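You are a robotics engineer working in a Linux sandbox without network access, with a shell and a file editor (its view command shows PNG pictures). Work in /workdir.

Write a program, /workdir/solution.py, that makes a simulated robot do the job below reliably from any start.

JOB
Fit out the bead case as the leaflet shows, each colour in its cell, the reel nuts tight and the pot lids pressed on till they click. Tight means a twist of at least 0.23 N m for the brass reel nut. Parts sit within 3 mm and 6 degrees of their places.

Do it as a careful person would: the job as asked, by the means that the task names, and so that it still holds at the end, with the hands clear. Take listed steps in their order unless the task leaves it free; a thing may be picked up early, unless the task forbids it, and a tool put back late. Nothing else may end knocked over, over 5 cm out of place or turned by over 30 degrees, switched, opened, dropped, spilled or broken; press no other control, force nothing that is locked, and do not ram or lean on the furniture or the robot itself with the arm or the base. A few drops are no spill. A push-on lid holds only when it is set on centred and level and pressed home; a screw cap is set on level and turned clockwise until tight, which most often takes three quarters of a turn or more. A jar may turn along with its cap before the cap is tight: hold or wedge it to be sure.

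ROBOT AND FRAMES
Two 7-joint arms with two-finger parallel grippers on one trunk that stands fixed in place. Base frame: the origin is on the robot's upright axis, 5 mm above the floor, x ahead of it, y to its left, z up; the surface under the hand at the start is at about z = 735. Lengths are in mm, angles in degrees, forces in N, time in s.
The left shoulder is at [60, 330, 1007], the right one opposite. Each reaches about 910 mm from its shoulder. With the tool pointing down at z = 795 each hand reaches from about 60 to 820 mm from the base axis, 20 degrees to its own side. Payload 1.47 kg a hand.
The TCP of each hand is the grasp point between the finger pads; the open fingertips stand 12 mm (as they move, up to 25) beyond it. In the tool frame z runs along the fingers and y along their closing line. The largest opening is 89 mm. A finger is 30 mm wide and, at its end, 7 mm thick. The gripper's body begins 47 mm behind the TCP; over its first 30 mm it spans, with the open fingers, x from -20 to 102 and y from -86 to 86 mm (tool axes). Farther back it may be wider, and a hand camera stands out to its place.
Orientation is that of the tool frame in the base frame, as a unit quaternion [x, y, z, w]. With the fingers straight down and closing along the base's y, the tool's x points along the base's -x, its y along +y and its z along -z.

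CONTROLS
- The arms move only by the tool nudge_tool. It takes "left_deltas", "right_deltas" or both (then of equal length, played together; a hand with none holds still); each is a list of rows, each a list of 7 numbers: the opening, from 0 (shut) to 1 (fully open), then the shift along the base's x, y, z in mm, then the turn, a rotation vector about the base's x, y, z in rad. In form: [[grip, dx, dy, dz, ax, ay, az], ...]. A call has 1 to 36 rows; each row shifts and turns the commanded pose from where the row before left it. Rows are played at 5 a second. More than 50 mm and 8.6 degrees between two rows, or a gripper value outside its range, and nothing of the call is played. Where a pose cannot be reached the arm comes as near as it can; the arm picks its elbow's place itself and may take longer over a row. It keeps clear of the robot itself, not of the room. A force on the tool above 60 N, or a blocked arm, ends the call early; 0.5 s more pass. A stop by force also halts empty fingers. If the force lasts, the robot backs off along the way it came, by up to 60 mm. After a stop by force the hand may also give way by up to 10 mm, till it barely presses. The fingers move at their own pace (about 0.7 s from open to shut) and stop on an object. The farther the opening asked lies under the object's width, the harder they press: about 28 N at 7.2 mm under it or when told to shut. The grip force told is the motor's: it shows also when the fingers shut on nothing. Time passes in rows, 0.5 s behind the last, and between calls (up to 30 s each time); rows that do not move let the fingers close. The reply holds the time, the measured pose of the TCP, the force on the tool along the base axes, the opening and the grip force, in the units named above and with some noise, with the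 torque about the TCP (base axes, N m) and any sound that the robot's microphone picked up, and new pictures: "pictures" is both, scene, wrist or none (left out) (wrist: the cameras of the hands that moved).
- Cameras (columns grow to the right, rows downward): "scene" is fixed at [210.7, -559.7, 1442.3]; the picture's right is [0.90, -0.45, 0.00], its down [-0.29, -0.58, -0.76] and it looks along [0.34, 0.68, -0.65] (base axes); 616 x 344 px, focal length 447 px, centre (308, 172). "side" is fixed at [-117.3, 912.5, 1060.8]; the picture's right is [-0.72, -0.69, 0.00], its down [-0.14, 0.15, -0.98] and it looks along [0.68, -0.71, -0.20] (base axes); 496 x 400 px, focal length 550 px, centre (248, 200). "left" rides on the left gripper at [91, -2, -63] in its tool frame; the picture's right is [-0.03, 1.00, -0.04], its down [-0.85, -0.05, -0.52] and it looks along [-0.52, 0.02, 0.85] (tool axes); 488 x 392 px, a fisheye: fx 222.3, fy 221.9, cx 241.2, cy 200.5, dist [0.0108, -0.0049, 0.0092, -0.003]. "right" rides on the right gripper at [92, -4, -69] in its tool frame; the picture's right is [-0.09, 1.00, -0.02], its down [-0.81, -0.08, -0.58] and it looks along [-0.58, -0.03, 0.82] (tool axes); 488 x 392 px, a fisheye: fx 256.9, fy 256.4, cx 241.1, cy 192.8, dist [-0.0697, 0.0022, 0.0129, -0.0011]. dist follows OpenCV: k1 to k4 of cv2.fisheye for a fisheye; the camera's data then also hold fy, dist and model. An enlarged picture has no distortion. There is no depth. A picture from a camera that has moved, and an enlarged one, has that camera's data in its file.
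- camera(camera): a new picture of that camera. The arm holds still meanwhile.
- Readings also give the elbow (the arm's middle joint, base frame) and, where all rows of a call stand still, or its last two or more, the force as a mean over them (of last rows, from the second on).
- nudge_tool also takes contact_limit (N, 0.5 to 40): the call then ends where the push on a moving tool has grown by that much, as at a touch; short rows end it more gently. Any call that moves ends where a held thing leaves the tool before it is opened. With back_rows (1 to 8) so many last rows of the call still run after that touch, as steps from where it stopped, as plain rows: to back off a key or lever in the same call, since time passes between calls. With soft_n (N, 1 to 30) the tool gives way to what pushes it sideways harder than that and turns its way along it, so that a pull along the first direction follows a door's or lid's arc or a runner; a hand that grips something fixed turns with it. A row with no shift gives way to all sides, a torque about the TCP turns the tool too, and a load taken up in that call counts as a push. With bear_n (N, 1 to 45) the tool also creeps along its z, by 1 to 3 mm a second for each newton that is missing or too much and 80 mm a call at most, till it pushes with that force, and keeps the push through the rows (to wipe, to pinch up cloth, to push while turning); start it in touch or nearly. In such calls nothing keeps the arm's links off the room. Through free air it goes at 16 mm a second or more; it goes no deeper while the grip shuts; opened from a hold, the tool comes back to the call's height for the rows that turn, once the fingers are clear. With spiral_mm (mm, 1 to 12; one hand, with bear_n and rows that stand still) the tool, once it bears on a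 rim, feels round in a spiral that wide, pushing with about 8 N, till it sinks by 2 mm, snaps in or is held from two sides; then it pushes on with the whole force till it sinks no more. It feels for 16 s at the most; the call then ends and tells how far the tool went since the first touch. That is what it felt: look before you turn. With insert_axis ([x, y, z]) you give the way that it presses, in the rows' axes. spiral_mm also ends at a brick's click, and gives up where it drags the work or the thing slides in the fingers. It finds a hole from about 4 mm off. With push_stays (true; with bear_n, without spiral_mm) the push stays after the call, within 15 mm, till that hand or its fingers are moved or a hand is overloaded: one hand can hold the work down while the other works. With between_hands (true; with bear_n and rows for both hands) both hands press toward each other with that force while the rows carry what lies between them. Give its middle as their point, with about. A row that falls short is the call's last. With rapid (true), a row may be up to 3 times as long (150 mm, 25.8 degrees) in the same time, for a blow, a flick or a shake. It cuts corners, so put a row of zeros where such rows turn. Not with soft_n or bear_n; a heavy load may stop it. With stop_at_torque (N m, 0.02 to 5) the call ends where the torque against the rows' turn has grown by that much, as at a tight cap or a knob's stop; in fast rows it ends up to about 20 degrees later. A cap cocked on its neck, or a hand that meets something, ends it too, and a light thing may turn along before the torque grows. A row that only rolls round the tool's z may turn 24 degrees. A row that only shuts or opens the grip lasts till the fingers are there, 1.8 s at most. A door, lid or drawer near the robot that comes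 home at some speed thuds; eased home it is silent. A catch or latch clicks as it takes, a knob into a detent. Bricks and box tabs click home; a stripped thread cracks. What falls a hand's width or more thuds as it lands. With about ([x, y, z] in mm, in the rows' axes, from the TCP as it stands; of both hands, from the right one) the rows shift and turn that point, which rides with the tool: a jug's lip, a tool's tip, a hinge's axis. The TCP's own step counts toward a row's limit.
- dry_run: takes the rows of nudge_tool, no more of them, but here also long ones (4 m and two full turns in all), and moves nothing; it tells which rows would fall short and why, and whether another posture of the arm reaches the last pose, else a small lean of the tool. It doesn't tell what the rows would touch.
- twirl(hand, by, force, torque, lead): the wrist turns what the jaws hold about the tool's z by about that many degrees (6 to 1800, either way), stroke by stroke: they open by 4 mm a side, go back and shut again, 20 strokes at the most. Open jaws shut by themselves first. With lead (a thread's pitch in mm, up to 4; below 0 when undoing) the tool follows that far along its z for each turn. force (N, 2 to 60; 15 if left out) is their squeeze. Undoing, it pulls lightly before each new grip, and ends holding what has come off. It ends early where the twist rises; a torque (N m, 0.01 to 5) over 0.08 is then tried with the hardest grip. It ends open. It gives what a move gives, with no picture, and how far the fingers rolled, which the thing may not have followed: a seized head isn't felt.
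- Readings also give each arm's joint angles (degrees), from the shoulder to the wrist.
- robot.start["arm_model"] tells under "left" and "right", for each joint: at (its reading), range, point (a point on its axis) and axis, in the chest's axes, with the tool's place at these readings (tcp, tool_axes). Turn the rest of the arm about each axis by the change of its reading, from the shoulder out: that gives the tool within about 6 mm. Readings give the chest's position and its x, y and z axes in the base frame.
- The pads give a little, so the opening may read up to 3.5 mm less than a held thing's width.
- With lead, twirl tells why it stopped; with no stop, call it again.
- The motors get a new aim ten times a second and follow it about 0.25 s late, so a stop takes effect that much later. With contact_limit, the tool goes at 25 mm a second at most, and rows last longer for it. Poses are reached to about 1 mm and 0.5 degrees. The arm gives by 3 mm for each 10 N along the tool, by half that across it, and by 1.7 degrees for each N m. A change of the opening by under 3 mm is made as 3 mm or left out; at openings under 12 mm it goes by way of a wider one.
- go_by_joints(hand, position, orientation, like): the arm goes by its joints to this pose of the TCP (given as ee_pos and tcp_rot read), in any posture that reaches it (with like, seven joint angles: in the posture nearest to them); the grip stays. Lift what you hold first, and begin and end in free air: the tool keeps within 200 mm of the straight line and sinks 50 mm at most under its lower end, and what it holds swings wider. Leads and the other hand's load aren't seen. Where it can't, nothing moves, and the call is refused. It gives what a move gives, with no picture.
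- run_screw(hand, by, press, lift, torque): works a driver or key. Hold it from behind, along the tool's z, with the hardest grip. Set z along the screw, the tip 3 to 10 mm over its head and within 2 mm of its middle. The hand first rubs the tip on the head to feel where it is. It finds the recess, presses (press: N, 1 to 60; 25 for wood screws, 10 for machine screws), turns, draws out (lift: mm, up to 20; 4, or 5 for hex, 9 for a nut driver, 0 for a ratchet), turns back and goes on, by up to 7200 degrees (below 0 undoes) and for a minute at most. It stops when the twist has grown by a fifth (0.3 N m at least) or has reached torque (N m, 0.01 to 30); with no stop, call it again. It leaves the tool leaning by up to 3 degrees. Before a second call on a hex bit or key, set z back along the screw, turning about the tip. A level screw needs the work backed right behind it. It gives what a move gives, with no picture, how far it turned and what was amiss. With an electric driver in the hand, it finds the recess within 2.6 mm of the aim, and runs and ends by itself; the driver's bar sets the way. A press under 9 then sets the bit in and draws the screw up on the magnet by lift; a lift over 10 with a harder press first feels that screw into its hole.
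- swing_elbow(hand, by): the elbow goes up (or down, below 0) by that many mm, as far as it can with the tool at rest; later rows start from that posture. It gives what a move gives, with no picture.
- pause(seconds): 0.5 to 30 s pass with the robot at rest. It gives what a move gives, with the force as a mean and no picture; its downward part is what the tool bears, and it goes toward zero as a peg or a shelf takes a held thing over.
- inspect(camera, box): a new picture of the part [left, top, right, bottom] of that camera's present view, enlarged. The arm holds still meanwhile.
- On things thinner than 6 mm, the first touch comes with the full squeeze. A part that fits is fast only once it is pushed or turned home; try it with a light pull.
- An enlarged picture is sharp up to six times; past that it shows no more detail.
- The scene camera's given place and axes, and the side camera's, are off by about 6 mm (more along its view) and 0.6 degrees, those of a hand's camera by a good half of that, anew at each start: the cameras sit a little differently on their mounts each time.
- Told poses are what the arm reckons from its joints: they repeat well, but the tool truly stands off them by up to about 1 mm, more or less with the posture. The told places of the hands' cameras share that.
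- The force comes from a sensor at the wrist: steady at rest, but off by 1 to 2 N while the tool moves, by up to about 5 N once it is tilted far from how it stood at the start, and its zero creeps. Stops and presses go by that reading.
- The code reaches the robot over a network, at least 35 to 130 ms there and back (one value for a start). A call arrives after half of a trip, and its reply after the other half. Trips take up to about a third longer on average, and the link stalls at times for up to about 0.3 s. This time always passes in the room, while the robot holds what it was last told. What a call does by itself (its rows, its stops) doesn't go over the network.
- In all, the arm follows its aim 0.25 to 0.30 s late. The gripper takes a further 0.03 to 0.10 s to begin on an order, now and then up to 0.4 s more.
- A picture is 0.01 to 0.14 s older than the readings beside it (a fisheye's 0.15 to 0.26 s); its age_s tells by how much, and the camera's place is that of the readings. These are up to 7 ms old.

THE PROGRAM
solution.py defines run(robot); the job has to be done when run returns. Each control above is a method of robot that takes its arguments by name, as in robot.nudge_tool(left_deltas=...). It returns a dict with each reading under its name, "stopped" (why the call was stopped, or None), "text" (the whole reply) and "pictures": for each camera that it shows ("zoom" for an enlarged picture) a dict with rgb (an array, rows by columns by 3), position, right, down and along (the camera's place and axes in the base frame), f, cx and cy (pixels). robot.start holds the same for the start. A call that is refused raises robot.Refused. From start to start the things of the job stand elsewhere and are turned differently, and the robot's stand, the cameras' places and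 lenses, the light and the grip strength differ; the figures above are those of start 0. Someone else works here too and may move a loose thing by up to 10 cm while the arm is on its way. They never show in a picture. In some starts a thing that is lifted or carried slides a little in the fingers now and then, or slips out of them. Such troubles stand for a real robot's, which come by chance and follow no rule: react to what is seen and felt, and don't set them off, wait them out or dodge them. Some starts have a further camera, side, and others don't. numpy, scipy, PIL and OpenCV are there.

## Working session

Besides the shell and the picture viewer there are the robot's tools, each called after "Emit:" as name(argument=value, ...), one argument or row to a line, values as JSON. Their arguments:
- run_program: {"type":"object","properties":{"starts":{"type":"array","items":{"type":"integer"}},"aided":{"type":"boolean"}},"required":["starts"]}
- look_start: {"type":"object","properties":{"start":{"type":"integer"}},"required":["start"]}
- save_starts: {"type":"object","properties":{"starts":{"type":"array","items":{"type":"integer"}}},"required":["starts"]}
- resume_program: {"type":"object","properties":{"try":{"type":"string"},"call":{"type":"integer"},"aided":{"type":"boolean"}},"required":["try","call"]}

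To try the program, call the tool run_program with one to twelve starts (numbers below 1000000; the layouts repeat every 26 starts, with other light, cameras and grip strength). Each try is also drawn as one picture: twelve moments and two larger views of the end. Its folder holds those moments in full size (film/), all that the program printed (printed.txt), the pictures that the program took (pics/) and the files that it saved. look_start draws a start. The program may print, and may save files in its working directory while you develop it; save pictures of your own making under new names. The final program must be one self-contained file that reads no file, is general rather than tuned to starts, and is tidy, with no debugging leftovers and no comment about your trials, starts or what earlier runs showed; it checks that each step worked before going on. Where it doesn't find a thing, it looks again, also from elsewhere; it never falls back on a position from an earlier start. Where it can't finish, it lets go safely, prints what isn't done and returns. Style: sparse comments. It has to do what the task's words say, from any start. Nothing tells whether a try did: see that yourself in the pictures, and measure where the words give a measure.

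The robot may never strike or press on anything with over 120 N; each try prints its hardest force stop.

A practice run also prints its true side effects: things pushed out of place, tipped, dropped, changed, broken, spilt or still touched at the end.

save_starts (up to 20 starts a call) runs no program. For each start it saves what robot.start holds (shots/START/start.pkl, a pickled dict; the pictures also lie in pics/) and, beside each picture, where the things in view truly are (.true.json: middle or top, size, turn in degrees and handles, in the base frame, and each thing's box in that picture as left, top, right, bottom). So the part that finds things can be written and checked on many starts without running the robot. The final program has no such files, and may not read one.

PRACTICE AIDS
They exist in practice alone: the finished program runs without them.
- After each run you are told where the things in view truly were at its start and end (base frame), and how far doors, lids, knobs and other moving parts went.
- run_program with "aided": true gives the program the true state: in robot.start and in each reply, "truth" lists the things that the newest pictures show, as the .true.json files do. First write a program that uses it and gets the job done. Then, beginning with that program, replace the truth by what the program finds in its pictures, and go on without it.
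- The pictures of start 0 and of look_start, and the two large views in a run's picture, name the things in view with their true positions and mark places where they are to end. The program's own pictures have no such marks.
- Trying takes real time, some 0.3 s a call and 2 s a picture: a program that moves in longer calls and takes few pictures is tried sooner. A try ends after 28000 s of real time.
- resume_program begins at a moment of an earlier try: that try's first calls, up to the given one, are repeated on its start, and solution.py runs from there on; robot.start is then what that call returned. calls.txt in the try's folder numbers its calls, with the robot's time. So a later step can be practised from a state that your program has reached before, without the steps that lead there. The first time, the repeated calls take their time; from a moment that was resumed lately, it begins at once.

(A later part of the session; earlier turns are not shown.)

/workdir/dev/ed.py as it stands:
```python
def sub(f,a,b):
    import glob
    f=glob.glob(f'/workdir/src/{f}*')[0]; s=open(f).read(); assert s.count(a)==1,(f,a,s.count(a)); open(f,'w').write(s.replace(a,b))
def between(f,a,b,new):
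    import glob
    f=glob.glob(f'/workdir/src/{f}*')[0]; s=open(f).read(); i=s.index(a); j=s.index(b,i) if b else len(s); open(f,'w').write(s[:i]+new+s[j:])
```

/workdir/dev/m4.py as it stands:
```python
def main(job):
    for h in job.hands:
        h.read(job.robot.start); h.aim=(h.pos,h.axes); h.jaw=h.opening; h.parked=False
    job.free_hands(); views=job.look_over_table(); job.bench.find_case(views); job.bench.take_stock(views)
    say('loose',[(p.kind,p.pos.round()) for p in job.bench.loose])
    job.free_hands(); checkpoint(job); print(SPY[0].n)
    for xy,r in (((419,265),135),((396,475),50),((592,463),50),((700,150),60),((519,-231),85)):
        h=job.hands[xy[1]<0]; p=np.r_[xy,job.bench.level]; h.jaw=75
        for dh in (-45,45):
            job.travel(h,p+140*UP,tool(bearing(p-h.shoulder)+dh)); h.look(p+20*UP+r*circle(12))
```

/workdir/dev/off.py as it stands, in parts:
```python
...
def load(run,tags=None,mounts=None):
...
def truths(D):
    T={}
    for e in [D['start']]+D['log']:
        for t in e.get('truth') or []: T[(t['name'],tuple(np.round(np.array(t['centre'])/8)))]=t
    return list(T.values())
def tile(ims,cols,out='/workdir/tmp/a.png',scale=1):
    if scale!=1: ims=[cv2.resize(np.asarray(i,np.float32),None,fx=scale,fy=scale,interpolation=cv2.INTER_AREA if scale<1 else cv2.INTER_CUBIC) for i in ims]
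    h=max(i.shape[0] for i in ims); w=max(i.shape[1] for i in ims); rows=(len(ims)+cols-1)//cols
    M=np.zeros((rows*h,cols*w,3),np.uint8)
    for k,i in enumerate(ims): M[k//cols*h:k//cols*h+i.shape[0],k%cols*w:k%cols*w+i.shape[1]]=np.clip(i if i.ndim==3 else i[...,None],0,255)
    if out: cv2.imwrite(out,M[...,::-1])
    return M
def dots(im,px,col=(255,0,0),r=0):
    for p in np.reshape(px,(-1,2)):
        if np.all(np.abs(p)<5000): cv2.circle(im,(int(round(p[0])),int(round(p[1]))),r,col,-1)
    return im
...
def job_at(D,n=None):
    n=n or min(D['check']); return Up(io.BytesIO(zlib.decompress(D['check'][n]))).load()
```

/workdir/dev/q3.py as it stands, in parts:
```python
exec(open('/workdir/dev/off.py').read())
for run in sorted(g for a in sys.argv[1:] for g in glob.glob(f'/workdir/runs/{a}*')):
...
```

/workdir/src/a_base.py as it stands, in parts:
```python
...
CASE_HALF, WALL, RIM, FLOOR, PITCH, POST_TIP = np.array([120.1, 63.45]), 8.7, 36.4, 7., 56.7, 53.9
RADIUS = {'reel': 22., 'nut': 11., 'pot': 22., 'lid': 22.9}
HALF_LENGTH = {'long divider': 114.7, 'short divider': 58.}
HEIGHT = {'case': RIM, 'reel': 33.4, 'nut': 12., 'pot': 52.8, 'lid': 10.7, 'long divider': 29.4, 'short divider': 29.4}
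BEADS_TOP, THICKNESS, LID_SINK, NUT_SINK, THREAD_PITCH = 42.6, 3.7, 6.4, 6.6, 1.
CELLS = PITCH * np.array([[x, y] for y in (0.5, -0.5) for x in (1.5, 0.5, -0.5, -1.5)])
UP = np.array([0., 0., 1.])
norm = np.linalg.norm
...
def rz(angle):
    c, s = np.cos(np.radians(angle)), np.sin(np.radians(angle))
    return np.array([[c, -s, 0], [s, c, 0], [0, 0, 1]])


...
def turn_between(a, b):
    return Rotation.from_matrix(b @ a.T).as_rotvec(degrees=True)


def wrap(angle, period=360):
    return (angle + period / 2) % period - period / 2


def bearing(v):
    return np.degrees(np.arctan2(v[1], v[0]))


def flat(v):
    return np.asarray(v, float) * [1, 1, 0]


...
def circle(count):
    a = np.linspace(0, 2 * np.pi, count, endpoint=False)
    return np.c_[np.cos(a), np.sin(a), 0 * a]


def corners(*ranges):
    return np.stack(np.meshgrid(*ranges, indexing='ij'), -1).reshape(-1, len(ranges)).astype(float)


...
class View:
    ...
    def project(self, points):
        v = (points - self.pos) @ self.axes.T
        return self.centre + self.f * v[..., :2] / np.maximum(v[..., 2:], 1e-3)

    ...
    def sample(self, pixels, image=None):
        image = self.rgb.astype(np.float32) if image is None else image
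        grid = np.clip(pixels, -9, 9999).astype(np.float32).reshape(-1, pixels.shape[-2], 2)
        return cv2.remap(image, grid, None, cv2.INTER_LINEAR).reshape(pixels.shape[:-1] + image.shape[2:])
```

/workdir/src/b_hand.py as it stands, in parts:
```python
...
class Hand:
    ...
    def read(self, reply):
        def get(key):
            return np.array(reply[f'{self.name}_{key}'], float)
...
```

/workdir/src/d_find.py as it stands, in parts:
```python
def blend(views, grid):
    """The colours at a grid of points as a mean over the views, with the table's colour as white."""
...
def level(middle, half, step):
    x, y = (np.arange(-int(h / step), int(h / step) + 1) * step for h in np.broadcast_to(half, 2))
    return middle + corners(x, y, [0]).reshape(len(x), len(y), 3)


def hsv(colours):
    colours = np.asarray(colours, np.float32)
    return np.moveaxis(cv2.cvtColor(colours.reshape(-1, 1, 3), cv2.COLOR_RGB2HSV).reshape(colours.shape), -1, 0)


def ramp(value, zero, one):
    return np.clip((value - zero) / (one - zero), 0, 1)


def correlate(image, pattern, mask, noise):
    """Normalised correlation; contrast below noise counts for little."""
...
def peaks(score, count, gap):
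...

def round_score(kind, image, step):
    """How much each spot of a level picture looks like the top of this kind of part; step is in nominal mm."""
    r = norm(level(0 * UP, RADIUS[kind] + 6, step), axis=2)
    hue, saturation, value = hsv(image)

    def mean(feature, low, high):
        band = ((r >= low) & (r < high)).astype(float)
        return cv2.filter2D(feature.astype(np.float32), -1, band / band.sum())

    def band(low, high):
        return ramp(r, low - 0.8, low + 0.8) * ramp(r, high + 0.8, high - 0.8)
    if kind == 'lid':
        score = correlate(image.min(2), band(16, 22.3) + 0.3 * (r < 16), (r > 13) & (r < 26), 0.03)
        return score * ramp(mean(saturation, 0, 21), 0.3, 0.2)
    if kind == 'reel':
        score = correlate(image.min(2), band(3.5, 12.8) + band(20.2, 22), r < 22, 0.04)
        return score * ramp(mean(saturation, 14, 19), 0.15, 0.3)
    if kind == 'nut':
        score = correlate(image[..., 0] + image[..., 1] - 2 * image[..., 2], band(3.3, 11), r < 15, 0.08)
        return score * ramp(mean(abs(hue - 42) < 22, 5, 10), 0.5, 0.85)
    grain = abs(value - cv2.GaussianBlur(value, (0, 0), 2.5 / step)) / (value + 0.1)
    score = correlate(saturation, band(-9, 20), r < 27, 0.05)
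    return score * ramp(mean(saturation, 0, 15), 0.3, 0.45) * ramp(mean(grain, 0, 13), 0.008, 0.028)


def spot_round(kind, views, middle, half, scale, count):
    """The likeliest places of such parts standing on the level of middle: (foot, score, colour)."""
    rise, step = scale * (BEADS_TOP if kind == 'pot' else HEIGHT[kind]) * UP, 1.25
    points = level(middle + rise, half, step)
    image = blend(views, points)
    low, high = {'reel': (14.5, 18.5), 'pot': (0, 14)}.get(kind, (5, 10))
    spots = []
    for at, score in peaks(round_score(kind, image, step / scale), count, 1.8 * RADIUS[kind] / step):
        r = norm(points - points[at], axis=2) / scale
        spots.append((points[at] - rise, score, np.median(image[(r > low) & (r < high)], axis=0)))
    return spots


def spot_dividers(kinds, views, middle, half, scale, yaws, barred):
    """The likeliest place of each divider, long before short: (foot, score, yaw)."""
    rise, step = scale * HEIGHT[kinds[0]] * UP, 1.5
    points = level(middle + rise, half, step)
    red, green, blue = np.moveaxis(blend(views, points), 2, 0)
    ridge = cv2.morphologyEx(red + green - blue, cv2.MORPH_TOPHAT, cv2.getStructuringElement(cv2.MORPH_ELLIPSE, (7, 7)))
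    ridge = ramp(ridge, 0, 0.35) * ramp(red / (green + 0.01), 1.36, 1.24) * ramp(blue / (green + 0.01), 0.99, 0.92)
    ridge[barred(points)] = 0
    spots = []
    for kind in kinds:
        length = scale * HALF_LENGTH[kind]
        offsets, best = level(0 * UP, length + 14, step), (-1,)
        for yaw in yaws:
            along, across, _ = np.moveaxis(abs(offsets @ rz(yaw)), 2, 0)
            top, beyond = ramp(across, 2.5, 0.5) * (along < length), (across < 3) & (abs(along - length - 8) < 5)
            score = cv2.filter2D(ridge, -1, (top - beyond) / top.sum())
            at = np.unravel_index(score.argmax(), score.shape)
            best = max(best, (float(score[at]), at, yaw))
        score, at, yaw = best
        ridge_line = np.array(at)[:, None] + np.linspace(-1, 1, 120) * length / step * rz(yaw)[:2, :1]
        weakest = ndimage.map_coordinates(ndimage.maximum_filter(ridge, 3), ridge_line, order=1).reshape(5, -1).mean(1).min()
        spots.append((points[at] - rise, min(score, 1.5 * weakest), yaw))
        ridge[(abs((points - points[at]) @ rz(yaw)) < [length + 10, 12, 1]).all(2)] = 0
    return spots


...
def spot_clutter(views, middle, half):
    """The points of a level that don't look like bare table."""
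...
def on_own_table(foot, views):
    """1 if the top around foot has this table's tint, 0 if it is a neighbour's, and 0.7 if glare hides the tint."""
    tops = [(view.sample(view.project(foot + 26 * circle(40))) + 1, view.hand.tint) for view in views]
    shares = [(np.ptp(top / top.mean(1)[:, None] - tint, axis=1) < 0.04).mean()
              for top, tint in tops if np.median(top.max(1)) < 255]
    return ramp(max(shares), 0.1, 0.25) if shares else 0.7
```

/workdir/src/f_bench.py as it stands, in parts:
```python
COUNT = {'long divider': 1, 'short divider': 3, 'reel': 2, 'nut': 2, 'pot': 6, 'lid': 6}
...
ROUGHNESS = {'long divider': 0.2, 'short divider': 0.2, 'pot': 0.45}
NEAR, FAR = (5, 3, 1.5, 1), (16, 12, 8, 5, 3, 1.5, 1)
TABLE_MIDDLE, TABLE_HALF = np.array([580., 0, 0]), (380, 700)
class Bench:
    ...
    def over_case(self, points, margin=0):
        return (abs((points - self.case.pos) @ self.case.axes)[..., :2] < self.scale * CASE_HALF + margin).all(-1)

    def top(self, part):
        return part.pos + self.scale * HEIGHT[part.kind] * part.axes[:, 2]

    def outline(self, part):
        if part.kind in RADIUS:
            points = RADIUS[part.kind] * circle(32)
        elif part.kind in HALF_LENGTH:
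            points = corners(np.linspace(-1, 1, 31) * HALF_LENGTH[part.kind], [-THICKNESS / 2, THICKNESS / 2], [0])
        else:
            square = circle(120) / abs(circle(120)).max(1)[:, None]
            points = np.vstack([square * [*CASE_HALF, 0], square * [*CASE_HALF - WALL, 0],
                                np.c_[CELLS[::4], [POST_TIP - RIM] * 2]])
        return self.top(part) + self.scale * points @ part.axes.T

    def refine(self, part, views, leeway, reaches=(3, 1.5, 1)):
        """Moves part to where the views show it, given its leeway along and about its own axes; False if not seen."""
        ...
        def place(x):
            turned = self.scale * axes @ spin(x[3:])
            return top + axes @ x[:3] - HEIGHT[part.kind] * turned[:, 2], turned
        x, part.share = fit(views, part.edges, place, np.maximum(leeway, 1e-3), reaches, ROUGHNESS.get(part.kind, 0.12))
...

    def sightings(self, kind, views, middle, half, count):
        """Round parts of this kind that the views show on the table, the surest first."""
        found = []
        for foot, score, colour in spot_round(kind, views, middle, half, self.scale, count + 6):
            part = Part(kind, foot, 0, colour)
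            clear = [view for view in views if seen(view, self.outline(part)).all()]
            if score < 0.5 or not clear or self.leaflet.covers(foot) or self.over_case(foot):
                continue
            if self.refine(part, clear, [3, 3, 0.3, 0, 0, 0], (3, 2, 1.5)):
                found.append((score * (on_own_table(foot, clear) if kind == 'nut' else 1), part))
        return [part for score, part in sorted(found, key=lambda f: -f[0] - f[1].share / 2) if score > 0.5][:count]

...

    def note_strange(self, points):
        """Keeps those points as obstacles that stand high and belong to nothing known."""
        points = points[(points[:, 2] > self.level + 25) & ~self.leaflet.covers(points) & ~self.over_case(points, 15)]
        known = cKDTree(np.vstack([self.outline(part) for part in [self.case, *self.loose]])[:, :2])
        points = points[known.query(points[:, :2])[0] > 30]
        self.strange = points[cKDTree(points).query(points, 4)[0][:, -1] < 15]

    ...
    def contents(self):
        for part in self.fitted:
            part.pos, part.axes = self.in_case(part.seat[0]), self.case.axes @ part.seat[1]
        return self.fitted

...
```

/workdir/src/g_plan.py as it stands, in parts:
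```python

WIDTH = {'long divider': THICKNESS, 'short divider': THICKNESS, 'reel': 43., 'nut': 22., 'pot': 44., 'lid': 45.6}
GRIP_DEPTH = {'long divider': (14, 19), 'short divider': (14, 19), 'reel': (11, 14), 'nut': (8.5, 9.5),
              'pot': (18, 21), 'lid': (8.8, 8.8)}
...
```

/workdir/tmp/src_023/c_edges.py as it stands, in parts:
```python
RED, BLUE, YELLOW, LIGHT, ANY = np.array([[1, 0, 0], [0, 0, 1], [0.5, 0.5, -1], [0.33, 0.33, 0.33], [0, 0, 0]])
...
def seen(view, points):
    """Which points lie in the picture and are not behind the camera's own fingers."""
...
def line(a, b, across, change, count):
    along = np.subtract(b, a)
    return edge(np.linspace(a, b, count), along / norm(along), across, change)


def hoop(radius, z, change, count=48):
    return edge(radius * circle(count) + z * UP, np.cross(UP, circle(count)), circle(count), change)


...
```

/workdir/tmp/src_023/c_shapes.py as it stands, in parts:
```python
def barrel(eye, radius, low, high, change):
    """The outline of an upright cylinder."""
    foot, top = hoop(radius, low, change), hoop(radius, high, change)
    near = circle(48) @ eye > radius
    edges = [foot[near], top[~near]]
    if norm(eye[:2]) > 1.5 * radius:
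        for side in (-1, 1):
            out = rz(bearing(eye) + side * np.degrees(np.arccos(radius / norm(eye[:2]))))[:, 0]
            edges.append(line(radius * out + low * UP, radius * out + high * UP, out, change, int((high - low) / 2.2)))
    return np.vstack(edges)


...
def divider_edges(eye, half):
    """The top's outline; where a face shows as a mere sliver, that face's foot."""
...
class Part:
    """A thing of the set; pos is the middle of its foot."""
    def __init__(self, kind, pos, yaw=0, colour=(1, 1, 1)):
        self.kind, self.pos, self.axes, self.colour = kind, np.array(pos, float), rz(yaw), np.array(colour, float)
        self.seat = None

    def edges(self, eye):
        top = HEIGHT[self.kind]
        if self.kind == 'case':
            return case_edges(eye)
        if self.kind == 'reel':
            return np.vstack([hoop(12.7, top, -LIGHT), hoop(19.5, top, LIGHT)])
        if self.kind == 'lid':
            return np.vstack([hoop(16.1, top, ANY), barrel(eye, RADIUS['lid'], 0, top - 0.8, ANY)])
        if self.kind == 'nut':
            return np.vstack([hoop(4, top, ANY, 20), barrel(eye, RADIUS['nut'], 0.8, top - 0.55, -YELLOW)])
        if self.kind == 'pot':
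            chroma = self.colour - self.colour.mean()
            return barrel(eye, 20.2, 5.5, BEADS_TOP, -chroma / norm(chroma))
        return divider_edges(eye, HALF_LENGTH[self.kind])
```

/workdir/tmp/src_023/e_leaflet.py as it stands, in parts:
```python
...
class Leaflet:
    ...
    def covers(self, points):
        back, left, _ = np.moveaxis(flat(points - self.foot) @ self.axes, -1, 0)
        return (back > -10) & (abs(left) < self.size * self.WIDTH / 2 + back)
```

View /workdir/tmp/a.png

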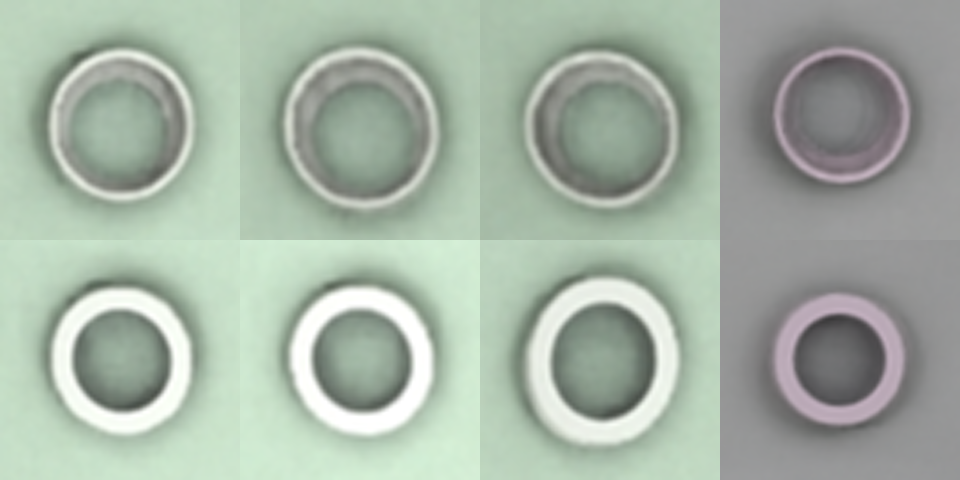

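```bash
cd /workdir; for r in runs/023_* runs/029_*; do awk -v r=$r '/^STEP/{s=$2" "$3} /let_go<set_down|withdraw<let_go/{ if (prev ~ /set_down/ && prev !~ /let_go/) print r, s } /^  #/{prev=$0}' $r/trace.txt; done | awk '{print $2,$3}' | sort | uniq -c
python - <<'E'
import pickle,numpy as np
np.set_printoptions(precision=2,suppress=True,linewidth=200)
D=pickle.load(open('/workdir/runs/029_start52/log.pkl','rb'))
for k in ('left','right'):
    m=D['start']['arm_model'][k]; print(k,{a:np.array(m[a]).tolist() for a in ('at','point','tcp')})
E
grep -m3 "swing" runs/031_start52/trace.txt | cut -c1-250; grep -h "slipped out" -B2 runs/023_*/trace.txt runs/029_*/trace.txt | grep "left the tool\|  #" | sed -E 's/ +/ /g' | cut -c1-120
```

```text
      3 pot in
left {'at': [-71.16, -28.1, 51.39, 124.04, 22.32, 75.49, 150.78], 'point': [[60.0, 330.0, 0.0], [60.0, 330.0, 0.0], [15.4, 199.4, 258.5], [63.6, 213.5, 273.9], [383.1, 358.2, 257.6], [383.1, 358.2, 257.6], [449.5, 395.3, 160.6]], 'tcp': [449.5, 395.4, 10.8]}
right {'at': [7.46, 13.13, 29.33, 93.33, -6.67, 75.29, -142.16], 'point': [[60.0, -330.0, 0.0], [60.0, -330.0, 0.0], [126.0, -321.4, 285.3], [166.8, -290.1, 275.0], [449.4, -81.9, 262.3], [449.4, -81.9, 262.3], [509.4, -35.4, 165.3]], 'tcp': [509.5, -35.6, 15.5]}
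  #178 t309 L swing<park<park [ 329.9  560.1 1029.9] [40.  0.] F [ 0.  -0.3  0.5] T -0.02 o 61.6 q [-38  -1   0   0]
  #180 t312 R swing<park<park [ 329.8 -559.9 1029.9] [-39.9   0.2] F [0.  0.  0.3] T 0.02 o 61.6 q [-38  -1   0   0]
  #199 t330 L swing<park<park [ 331.   559.9 1030.1] [40.   0.1] F [-0.2 -0.4  0.6] T -0.02 o 61.6 q [-39   0   0   0]
 #100 t182 R ease<put_in<do_step [ 514.4 -213.9 813.2] [62. -0.2] F [-0.2 0. -0.6] T -0.01 o 4.2 q [-20 34 -14 -37]
 #101 t184 R lower<put_in<do_step [ 515. -214.6 801.8] [62. -0.2] F [-0.1 -0.3 -0.5] T -0.01 o 0.0 q [-19 33 -16 -36] st
 #88 t177 L pick<do_step<do_step [672.9 132.8 830.3] [-68.5 -0.2] F [-0.1 0.2 -0.2] T 0.0 o 4.1 q [ 1 23 -18 -40]
 #89 t180 L go<travel<line_up [554.2 113.1 889.6] [-93.6 -0.2] F [-0.1 -0.1 -0.2] T 0.0 o 0.0 q [ -6 33 -14 -60] heard: 
 #378 t558 R pick<do_step<do_step [400.9 263.7 831.9] [60. 0.1] F [-0.4 -0.1 -0.3] T 0.0 o 43.2 q [ 44 28 -24 10]
 #379 t560 R go<travel<line_up [407. 251.7 883.8] [60. 0.] F [0.2 0.1 0.3] T 0.01 o 32.7 q [ 43 28 -22 9] stopped in row
 #1027 t1442 L pick<do_step<do_step [679.2 500.3 810.1] [14.9 -0.2] F [-0.5 -0.5 -0.3] T -0.01 o 44.8 q [-18 4 -3 1]
 #1028 t1444 L go<travel<line_up [645. 407. 866.6] [-3.8 0. ] F [-0.1 -0.6 -0.4] T -0.01 o 35.9 q [-15 9 -5 -7] heard: t
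 #310 t472 R pick<do_step<do_step [ 524. -153. 808.5] [59.7 -0. ] F [-0.3 0.4 0.2] T 0.0 o 23.6 q [-13 35 -19 -25]
 #311 t475 R go<travel<line_up [ 533.1 -122.1 866.2] [90.4 -0. ] F [-0.7 0.1 0.2] T 0.02 o 14.4 q [-17 44 -19 -53] stopp
 #633 t944 L pick<do_step<do_step [436.2 322.4 842.1] [-0.1 -0. ] F [-0.3 -1. -1.5] T -0.01 o 45.5 q [-17 18 2 -1]
 #634 t947 L go<travel<line_up [477.9 195.3 900.8] [-14.6 -0. ] F [ 0. -1.3 -0.2] T -0.01 o 36.0 q [-8 26 0 3] heard: th
 #838 t1170 L pick<do_step<do_step [522.3 329.8 842.4] [0.1 0.1] F [-0.2 0.6 0.1] T -0.01 o 42.8 q [-19 19 -4 3]
 #839 t1172 L go<travel<line_up [536.4 239.5 900.3] [-32.6 0. ] F [-0.3 0.4 0.6] T -0.01 o 33.6 q [-14 25 -4 -18] stoppe
 #1006 t1399 L pick<do_step<do_step [477. 405.6 843.3] [14.8 0.4] F [-0.3 0.3 -0.1] T 0.0 o 42.4 q [-24 14 -1 5]
 #1007 t1400 L go<travel<line_up [477.5 405.8 893.3] [14.9 0.3] F [-0.2 0.4 0.2] T 0.0 o 34.4 q [-24 13 0 3] stopped in 
```

```bash
cd /workdir; cp -r src tmp/src_031; cat > tmp/e.py <<'E'
exec(open('/workdir/dev/ed.py').read())
sub('g_',"WIDTH = {'long divider': THICKNESS, 'short divider': THICKNESS, 'reel': 43., 'nut': 22., 'pot': 44., 'lid': 45.6}\n","")
sub('a_',"CELLS = PITCH","WIDTH = {'long divider': THICKNESS, 'short divider': THICKNESS, 'reel': 43., 'nut': 22., 'pot': 44., 'lid': 45.6}\nCELLS = PITCH")
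sub('c_s','''    """The outline of an upright cylinder."""''','''    """The outline of a cylinder about z."""''')
sub('c_s',"edges = [foot[near], top[~near]]","edges = [foot[near == (eye[2] > low)], top[near == (eye[2] < high)]]")
sub('c_s',"""        self.seat = None
""","""        self.seat, self.share, self.round = None, 0, kind in RADIUS
        self.size = np.array([2 * {**RADIUS, **HALF_LENGTH}.get(kind, 0), WIDTH.get(kind, 0), HEIGHT[kind]])

    def chroma(self):
        return (self.colour - self.colour.mean()) / norm(self.colour - self.colour.mean())
""")
sub('c_s',"""            chroma = self.colour - self.colour.mean()
            return barrel(eye, 20.2, 5.5, BEADS_TOP, -chroma / norm(chroma))
        return divider_edges(eye, HALF_LENGTH[self.kind])
""",'''            return barrel(eye, 20.2, 5.5, BEADS_TOP, -self.chroma())
        return divider_edges(eye, HALF_LENGTH[self.kind])


class Fallen(Part):
    """A lid on its head, a flat divider with its top toward -y, or another part on its side with its top toward x."""

    def __init__(self, kind, pos, yaw=0, colour=(1, 1, 1)):
        super().__init__(kind, pos, yaw, colour)
        self.round = kind == 'lid'
        self.size = self.size[[0, 1, 2] if self.round else [2, 1, 0] if kind in RADIUS else [0, 2, 1]]

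    def edges(self, eye):
        along, across, half_up = np.diag(self.size / 2)
        if self.kind == 'lid':
            return np.vstack([hoop(20.7, self.size[2], LIGHT), hoop(RADIUS['lid'], self.size[2], -LIGHT)])
        if self.kind in HALF_LENGTH:
            return np.vstack([line(out - 0.9 * run + 2 * half_up, out + 0.9 * run + 2 * half_up, out, ANY, 20)
                              for out, run in ((along, across), (-along, across), (across, along), (-across, along))])
        eye = (eye + along - half_up)[::-1]
        edges = super().edges(eye)
        if self.kind == 'reel':
            edges = np.vstack([barrel(eye, 19.8, 2, self.size[0] - 2, -self.chroma()),
                               barrel(eye, RADIUS['reel'], 0, self.size[0], ANY)])
        edges = edges[:, [2, 1, 0, 5, 4, 3, 8, 7, 6, 9, 10, 11]]
        edges[:, :3] += half_up - along
        return edges

    def marks(self):
        """Points that tell top from foot: they run across a divider's notches or lie on a pot's open beads."""
        if self.kind in HALF_LENGTH:
            return corners(np.linspace(-0.3, 0.3, 140) * self.size[0], [-8 if self.kind == 'long divider' else 8], [THICKNESS])
        return corners([BEADS_TOP - self.size[0] / 2], range(-9, 10), np.arange(-9, 10) + self.size[2] / 2)
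''')
sub('d_',"""    if kind == 'lid':
        score = correlate(image.min(2), band(16, 22.3) + 0.3 * (r < 16), (r > 13) & (r < 26), 0.03)
""","""    if kind == 'lid':
        ring = band(20.7, 23) + 0.4 * (r > 23) if upturned else band(16, 22.3) + 0.3 * (r < 16)
        score = correlate(image.min(2), ring, (r > 13) & (r < 26), 0.03)
""")
sub('d_',"def round_score(kind, image, step):","def round_score(kind, image, step, upturned):")
sub('d_',"def spot_round(kind, views, middle, half, scale, count):","def spot_round(kind, views, middle, half, scale, count, upturned=False):")
sub('d_',"round_score(kind, image, step / scale)","round_score(kind, image, step / scale, upturned)")
sub('d_',"""    red, green, blue = np.moveaxis(blend(views, points), 2, 0)
    ridge = cv2.morphologyEx(red + green - blue, cv2.MORPH_TOPHAT, cv2.getStructuringElement(cv2.MORPH_ELLIPSE, (7, 7)))
    ridge = ramp(ridge, 0, 0.35) * ramp(red / (green + 0.01), 1.36, 1.24) * ramp(blue / (green + 0.01), 0.99, 0.92)
    ridge[barred(points)] = 0
""","""    ridge = birch(blend(views, points), 7) * ~barred(points)
""")
sub('d_',"def spot_dividers(",'''def birch(image, width):
    """How much each spot looks like a strip of pale wood that is under width pixels wide."""
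    red, green, blue = np.moveaxis(image, 2, 0)
    disc = cv2.getStructuringElement(cv2.MORPH_ELLIPSE, (width, width))
    ridge = cv2.morphologyEx(red + green - blue, cv2.MORPH_TOPHAT, disc)
    return ramp(ridge, 0, 0.35) * ramp(red / (green + 0.01), 1.36, 1.24) * ramp(blue / (green + 0.01), 0.99, 0.92)


def spot_dividers(''')
sub('d_',"        ridge[(abs((points - points[at]) @ rz(yaw)) < [length + 10, 12, 1]).all(2)] = 0\n    return spots\n",
'''        if spots[-1][1] > 0.5 or kind == kinds[-1]:
            ridge[(abs((points - points[at]) @ rz(yaw)) < [length + 10, 12, 1]).all(2)] = 0
    return spots


def spot_lying(size, hue, views, middle, half, barred):
    """The likeliest places of a thing of this size and hue, or of pale wood: (foot, score, yaw, colour)."""
    rise, step = size[2] / 2 * UP, 2.5
    points, offsets = level(middle + rise, half, step), level(0 * UP, norm(size) / 2 + 8, step)
    image = blend(views, points)
    hues, saturation, _ = hsv(image)
    like = birch(image, 19) if hue is None else ramp(abs(wrap(hues - hue)), 28, 16) * ramp(saturation, 0.25, 0.4)
    like, yaws, scores = like * ~barred(points), range(0, 180, 3 if hue is None else 15), []
    for yaw in yaws:
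        out = (abs(offsets @ rz(yaw)) - size / 2)[..., :2].max(2)
        inside, around = out < 0, abs(out - 6) < 3
        scores.append(cv2.filter2D(like, -1, inside / inside.sum() - around / around.sum()))
    turn, colours = np.argmax(scores, axis=0), cv2.blur(image, (3, 3))
    return [(points[at] - rise, score, yaws[turn[at]], colours[at]) for at, score in peaks(np.max(scores, axis=0), 3, 12)]
''')
sub('f_',"return part.pos + self.scale * HEIGHT[part.kind] * part.axes[:, 2]","return part.pos + self.scale * part.size[2] * part.axes[:, 2]")
sub('f_',"""        if part.kind in RADIUS:
            points = RADIUS[part.kind] * circle(32)
        elif part.kind in HALF_LENGTH:
            points = corners(np.linspace(-1, 1, 31) * HALF_LENGTH[part.kind], [-THICKNESS / 2, THICKNESS / 2], [0])
""","""        if part.round:
            points = RADIUS[part.kind] * circle(32)
        elif part.kind != 'case':
            points = corners(np.linspace(-0.5, 0.5, 31), [-0.5, 0.5], [0]) * part.size
""")
sub('f_',"- HEIGHT[part.kind] * turned[:, 2], turned","- part.size[2] * turned[:, 2], turned")
between('f_',"    def sightings(","    def note_strange",'''    def showing(self, part, views):
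        return [view for view in views if seen(view, self.outline(part)).mean() > (0.99 if part.round else 0.5)]

    def sightings(self, kind, views, count, rise=0):
        """Round parts of this kind that the views show on the table or that much over it, the surest first."""
        found, middle = [], TABLE_MIDDLE + (self.level + rise) * UP
        for foot, score, colour in spot_round(kind, views, middle, TABLE_HALF, self.scale, count + 6):
            part = Part(kind, foot, 0, colour)
            clear = self.showing(part, views)
            if score < 0.5 or not clear or self.leaflet.covers(foot) or self.over_case(foot) and not rise:
                continue
            if self.refine(part, clear, [3, 3, 4 if rise else 0.3, 0, 0, 0], (3, 2, 1.5)):
                found.append((score * self.belongs(part, clear), part))
        return [part for score, part in sorted(found, key=lambda f: -f[0] - f[1].share / 2) if score > 0.5][:count]

    def belongs(self, part, views):
        return on_own_table(part.pos, views) if part.kind == 'nut' and not self.over_case(part.pos) else 1

    def take_stock(self, views):
        middle = TABLE_MIDDLE + self.level * UP
        wanted = {kind: count - sum(part.kind == kind for part in self.fitted) for kind, count in COUNT.items()}
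        self.loose = [part for kind in RADIUS if wanted[kind] for part in self.sightings(kind, views, wanted[kind])]
        kinds = [kind for kind in HALF_LENGTH for _ in range(wanted[kind])]
        if kinds:
            spots = spot_dividers(kinds, views, middle + 3 * UP, TABLE_HALF, self.scale, range(0, 180, 2),
                                  lambda points: self.leaflet.covers(points) | self.over_case(points))
            for kind, (foot, score, yaw) in zip(kinds, spots):
                part = Part(kind, foot, yaw)
                if score > 0.5 and self.refine(part, self.showing(part, views), [3, 2, 3, 0, 0, 1], (3, 2, 1.5, 1)):
                    self.loose.append(part)
        self.clutter = spot_clutter(views, middle, TABLE_HALF)

    def strays(self, kind, hue, views):
        """Where a missing part may lie, on the table or on other things and on any face; the likeliest first."""
        known = cKDTree([0 * UP] + [flat(part.pos) for part in self.loose + self.contents() if part.kind == kind and part.round])
        size, found = self.scale * Fallen(kind, 0 * UP).size, []

        def barred(points):
            return self.leaflet.covers(points) | (known.query(flat(points))[0] < RADIUS.get(kind, 0))
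        for rise in self.scale * np.array([0, FLOOR, 20, RIM, FLOOR + HEIGHT['pot']]):
            middle = TABLE_MIDDLE + (self.level + rise) * UP
            if kind == 'lid':
                spots = [(foot, score, 0, colour) for foot, score, colour in
                         spot_round(kind, views, middle, TABLE_HALF, self.scale, 6, upturned=True)]
            else:
                spots = spot_lying(size, 42 if kind == 'nut' else hue, views, middle, TABLE_HALF, barred)
            for foot, score, yaw, colour in spots:
                tries = [Fallen(kind, foot, yaw + turn, colour) for turn in range(0, 180, 20 if kind in ROLLING else 180)]
                clear = self.showing(tries[0], views)
                if score > 0.4 and clear and not barred(foot) and self.belongs(tries[0], clear) > 0.5:
                    found += [(score + part.share, part) for part in tries if self.refine(part, clear, part.leeway(), NEAR)]
            if rise and kind in RADIUS:
                found += [(0.7 + part.share, part) for part in self.sightings(kind, views, COUNT[kind], rise)
                          if not barred(part.pos)]
        parts = [part for _, part in sorted(found, key=lambda f: -f[0])]
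        return [part for i, part in enumerate(parts) if all(norm(flat(part.pos - other.pos)) > 25 for other in parts[:i])]

''')
sub('f_',"NEAR, FAR =","ROLLING = ('reel', 'nut', 'pot')\nNEAR, FAR =")
sub('c_s',"""    def chroma(self):""",'''    def leeway(self):
        """How far off a first sighting may be, along and about the part's axes."""
        return [4, 4, 8, 8 * (self.kind in HALF_LENGTH), 5 * (self.kind in HALF_LENGTH), 8 * (not self.round)]

    def chroma(self):''')
E
python tmp/e.py; cat > tmp/p.py <<'E'
exec(open('/workdir/dev/off.py').read())
D,V=load('031_start52'); job=job_at(D); b=job.bench
S=[v for v in V if v.tag.startswith('look_over')]
b.take_stock(S); print([(p.kind,p.pos.round()) for p in b.loose if not p.round])
ims=[]
for kind,k,c in (('long divider',0,None),('pot',2,50),('reel',4,180),('short divider',8,None),('nut',6,None),('lid',6,None)):
    hue=c and min((s.hue for s in job.steps if s.kind==kind),key=lambda h:abs(wrap(h-c)))
    t=time.time(); R=b.strays(kind,hue,S); print(kind,hue,f'{time.time()-t:.0f}s',[(type(p).__name__,p.pos.round(1),round(bearing(p.axes[:,0])),round(p.share,2)) for p in R])
    if R:
        p=R[0]; vs=V[-10+k:][:2]
        for turn in (0,180):
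            q=copy(p); q.axes=p.axes@rz(turn); ok=b.refine(q,vs,q.leeway(),(8,5,3,1.5,1))
            pts=q.pos+b.scale*q.marks()@q.axes.T; v=max(vs,key=lambda v:(v.pos-q.pos)@q.axes[:,0]); col=v.sample(v.project(pts))
            print('   ',ok,q.pos,turn_between(np.eye(3),q.axes),round(q.share,2),'var',norm(col.std(0))/col.mean())
        for v in vs:
            e=q.edges(np.linalg.solve(b.scale*q.axes,v.pos-q.pos)); ims.append(dots(v.rgb.copy(),v.project(q.pos+b.scale*e[:,:3]@q.axes.T),r=1))
tile(ims,4,scale=0.6)
E
python tmp/p.py
```

```text
[('short divider', array([643., -84., 740.])), ('short divider', array([ 658., -122.,  740.]))]
long divider None 5s [('Fallen', array([419.3, 264.5, 735.2]), 0, np.float64(0.92)), ('Fallen', array([391.5, 264.5, 735.2]), 0, np.float64(0.56)), ('Fallen', array([451.9, 264.4, 735.2]), 0, np.float64(0.42)), ('Fallen', array([ 661.9, -700.3,  767. ]), 91, np.float64(0.48)), ('Fallen', array([ 662.5, -647.1,  770.3]), 97, np.float64(0.44))]
    True [419.14 264.75 735.35] [-0.57 -0.18 -0.09] 0.94 var 0.35922742
    True [419.14 264.75 735.35] [ -0.29   0.89 179.91] 0.94 var 0.074352495
pot 50.93922 11s [('Fallen', array([397.7, 474.9, 734.7]), -7, np.float64(0.35))]
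    True [398.68 474.56 735.02] [-0.  -0.  -9.4] 0.5 var 0.26314017
    True [399.07 474.77 737.82] [ -0.     0.   171.77] 0.62 var 0.7901175
reel 184.08266 12s []
short divider None 6s [('Fallen', array([ 519.1, -232.1,  735.2]), -2, np.float64(0.87)), ('Fallen', array([363.3, 264.6, 735.4]), 0, np.float64(0.79)), ('Fallen', array([479.2, 264.3, 735.1]), 0, np.float64(0.77))]
    True [ 519.51 -231.79  734.4 ] [-0.17  1.01 -1.91] 0.89 var 0.2991487
    True [ 519.51 -231.76  734.4 ] [  1.57  -0.08 178.05] 0.88 var 0.07151146
nut None 11s [('Fallen', array([406.6, 458.9, 750.8]), -107, np.float64(0.47)), ('Part', array([386.4, 483.5, 755.4]), 0, np.float64(0.43))]
    False [406.6  458.87 750.77] [  -0.     -0.   -106.72] 0.0 var nan
    False [406.6  458.87 750.77] [-0.    0.   73.28] 0.0 var nan
lid None 16s []/workdir/tmp/p.py:14: RuntimeWarning: invalid value encountered in scalar divide
  print('   ',ok,q.pos,turn_between(np.eye(3),q.axes),round(q.share,2),'var',norm(col.std(0))/col.mean())
```

View /workdir/tmp/a.png

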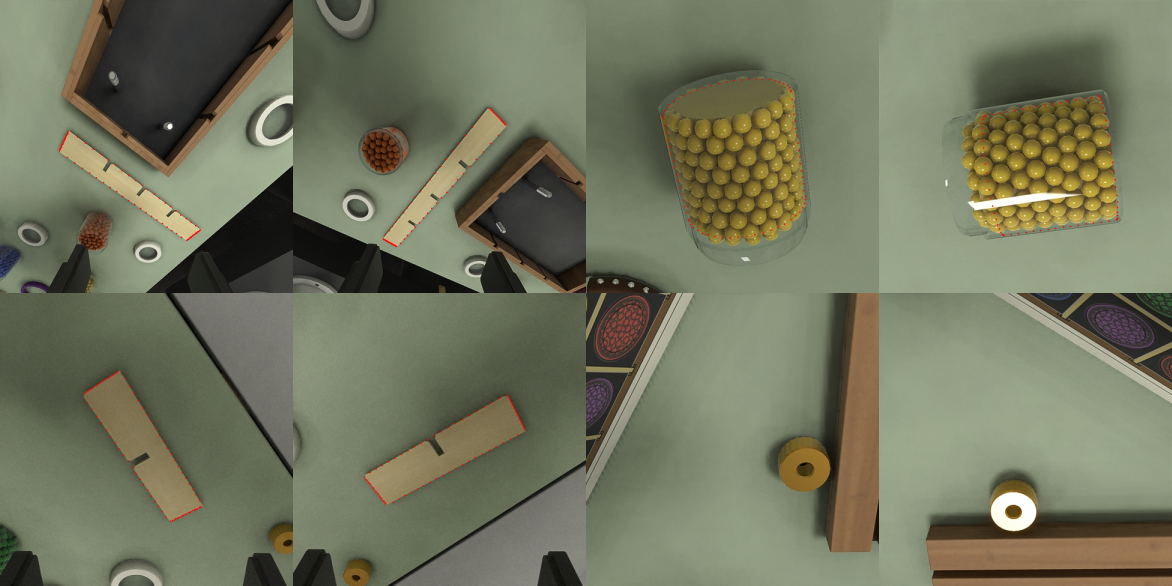

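```bash
cd /workdir; cat > tmp/p.py <<'E'
exec(open('/workdir/dev/off.py').read())
D,V=load('031_start52'); job=job_at(D); b=job.bench
S=[v for v in V if v.tag.startswith('look_over')]
print([(t['name'],t['centre'],t['foot_top_z']) for t in truths(D) if t['name'] in('yellow bead pot','teal cord reel')],b.scale,b.level)
size=b.scale*Fallen('reel',0*UP).size
sp=spot_lying(size,184,S,TABLE_MIDDLE+b.level*UP,TABLE_HALF,b.leaflet.covers); print(sp)
ims=[]
for kind,k,pos,yaw in (('pot',2,[396.2,474.8],171),('reel',4,[592,463],40)):
    q=Fallen(kind,[*pos,b.level],yaw)
    for vs in ([V[-10+k]],[V[-9+k]],S):
        g=q.pos+b.scale*(level(22*UP,40,0.25)@q.axes.T); im=np.clip(blend(vs,g)*150,0,255).astype(np.uint8)
        for x in (-1,1):
            dots(im,160+4*corners([-22,-20,0,20,22],[x*q.size[0]/2]),r=1)
        ims.append(im)
tile(ims,3)
E
python tmp/p.py
```

```text
[('yellow bead pot', [396.0, 475.0, 757.0], [729.0, 786.0]), ('teal cord reel', [592.0, 463.0, 757.0], [732.0, 783.0])] 0.9968548748363936 734.7499976427163
[(array([595.  , 462.5 , 734.75]), 0.7930112481117249, 30, array([0.17, 0.46, 0.52], dtype=float32)), (array([577.5 , 487.5 , 734.75]), 0.09942279756069183, 30, array([0.64, 0.65, 0.64], dtype=float32)), (array([612.5 , 437.5 , 734.75]), 0.040270254015922546, 30, array([0.76, 0.77, 0.76], dtype=float32))]
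```

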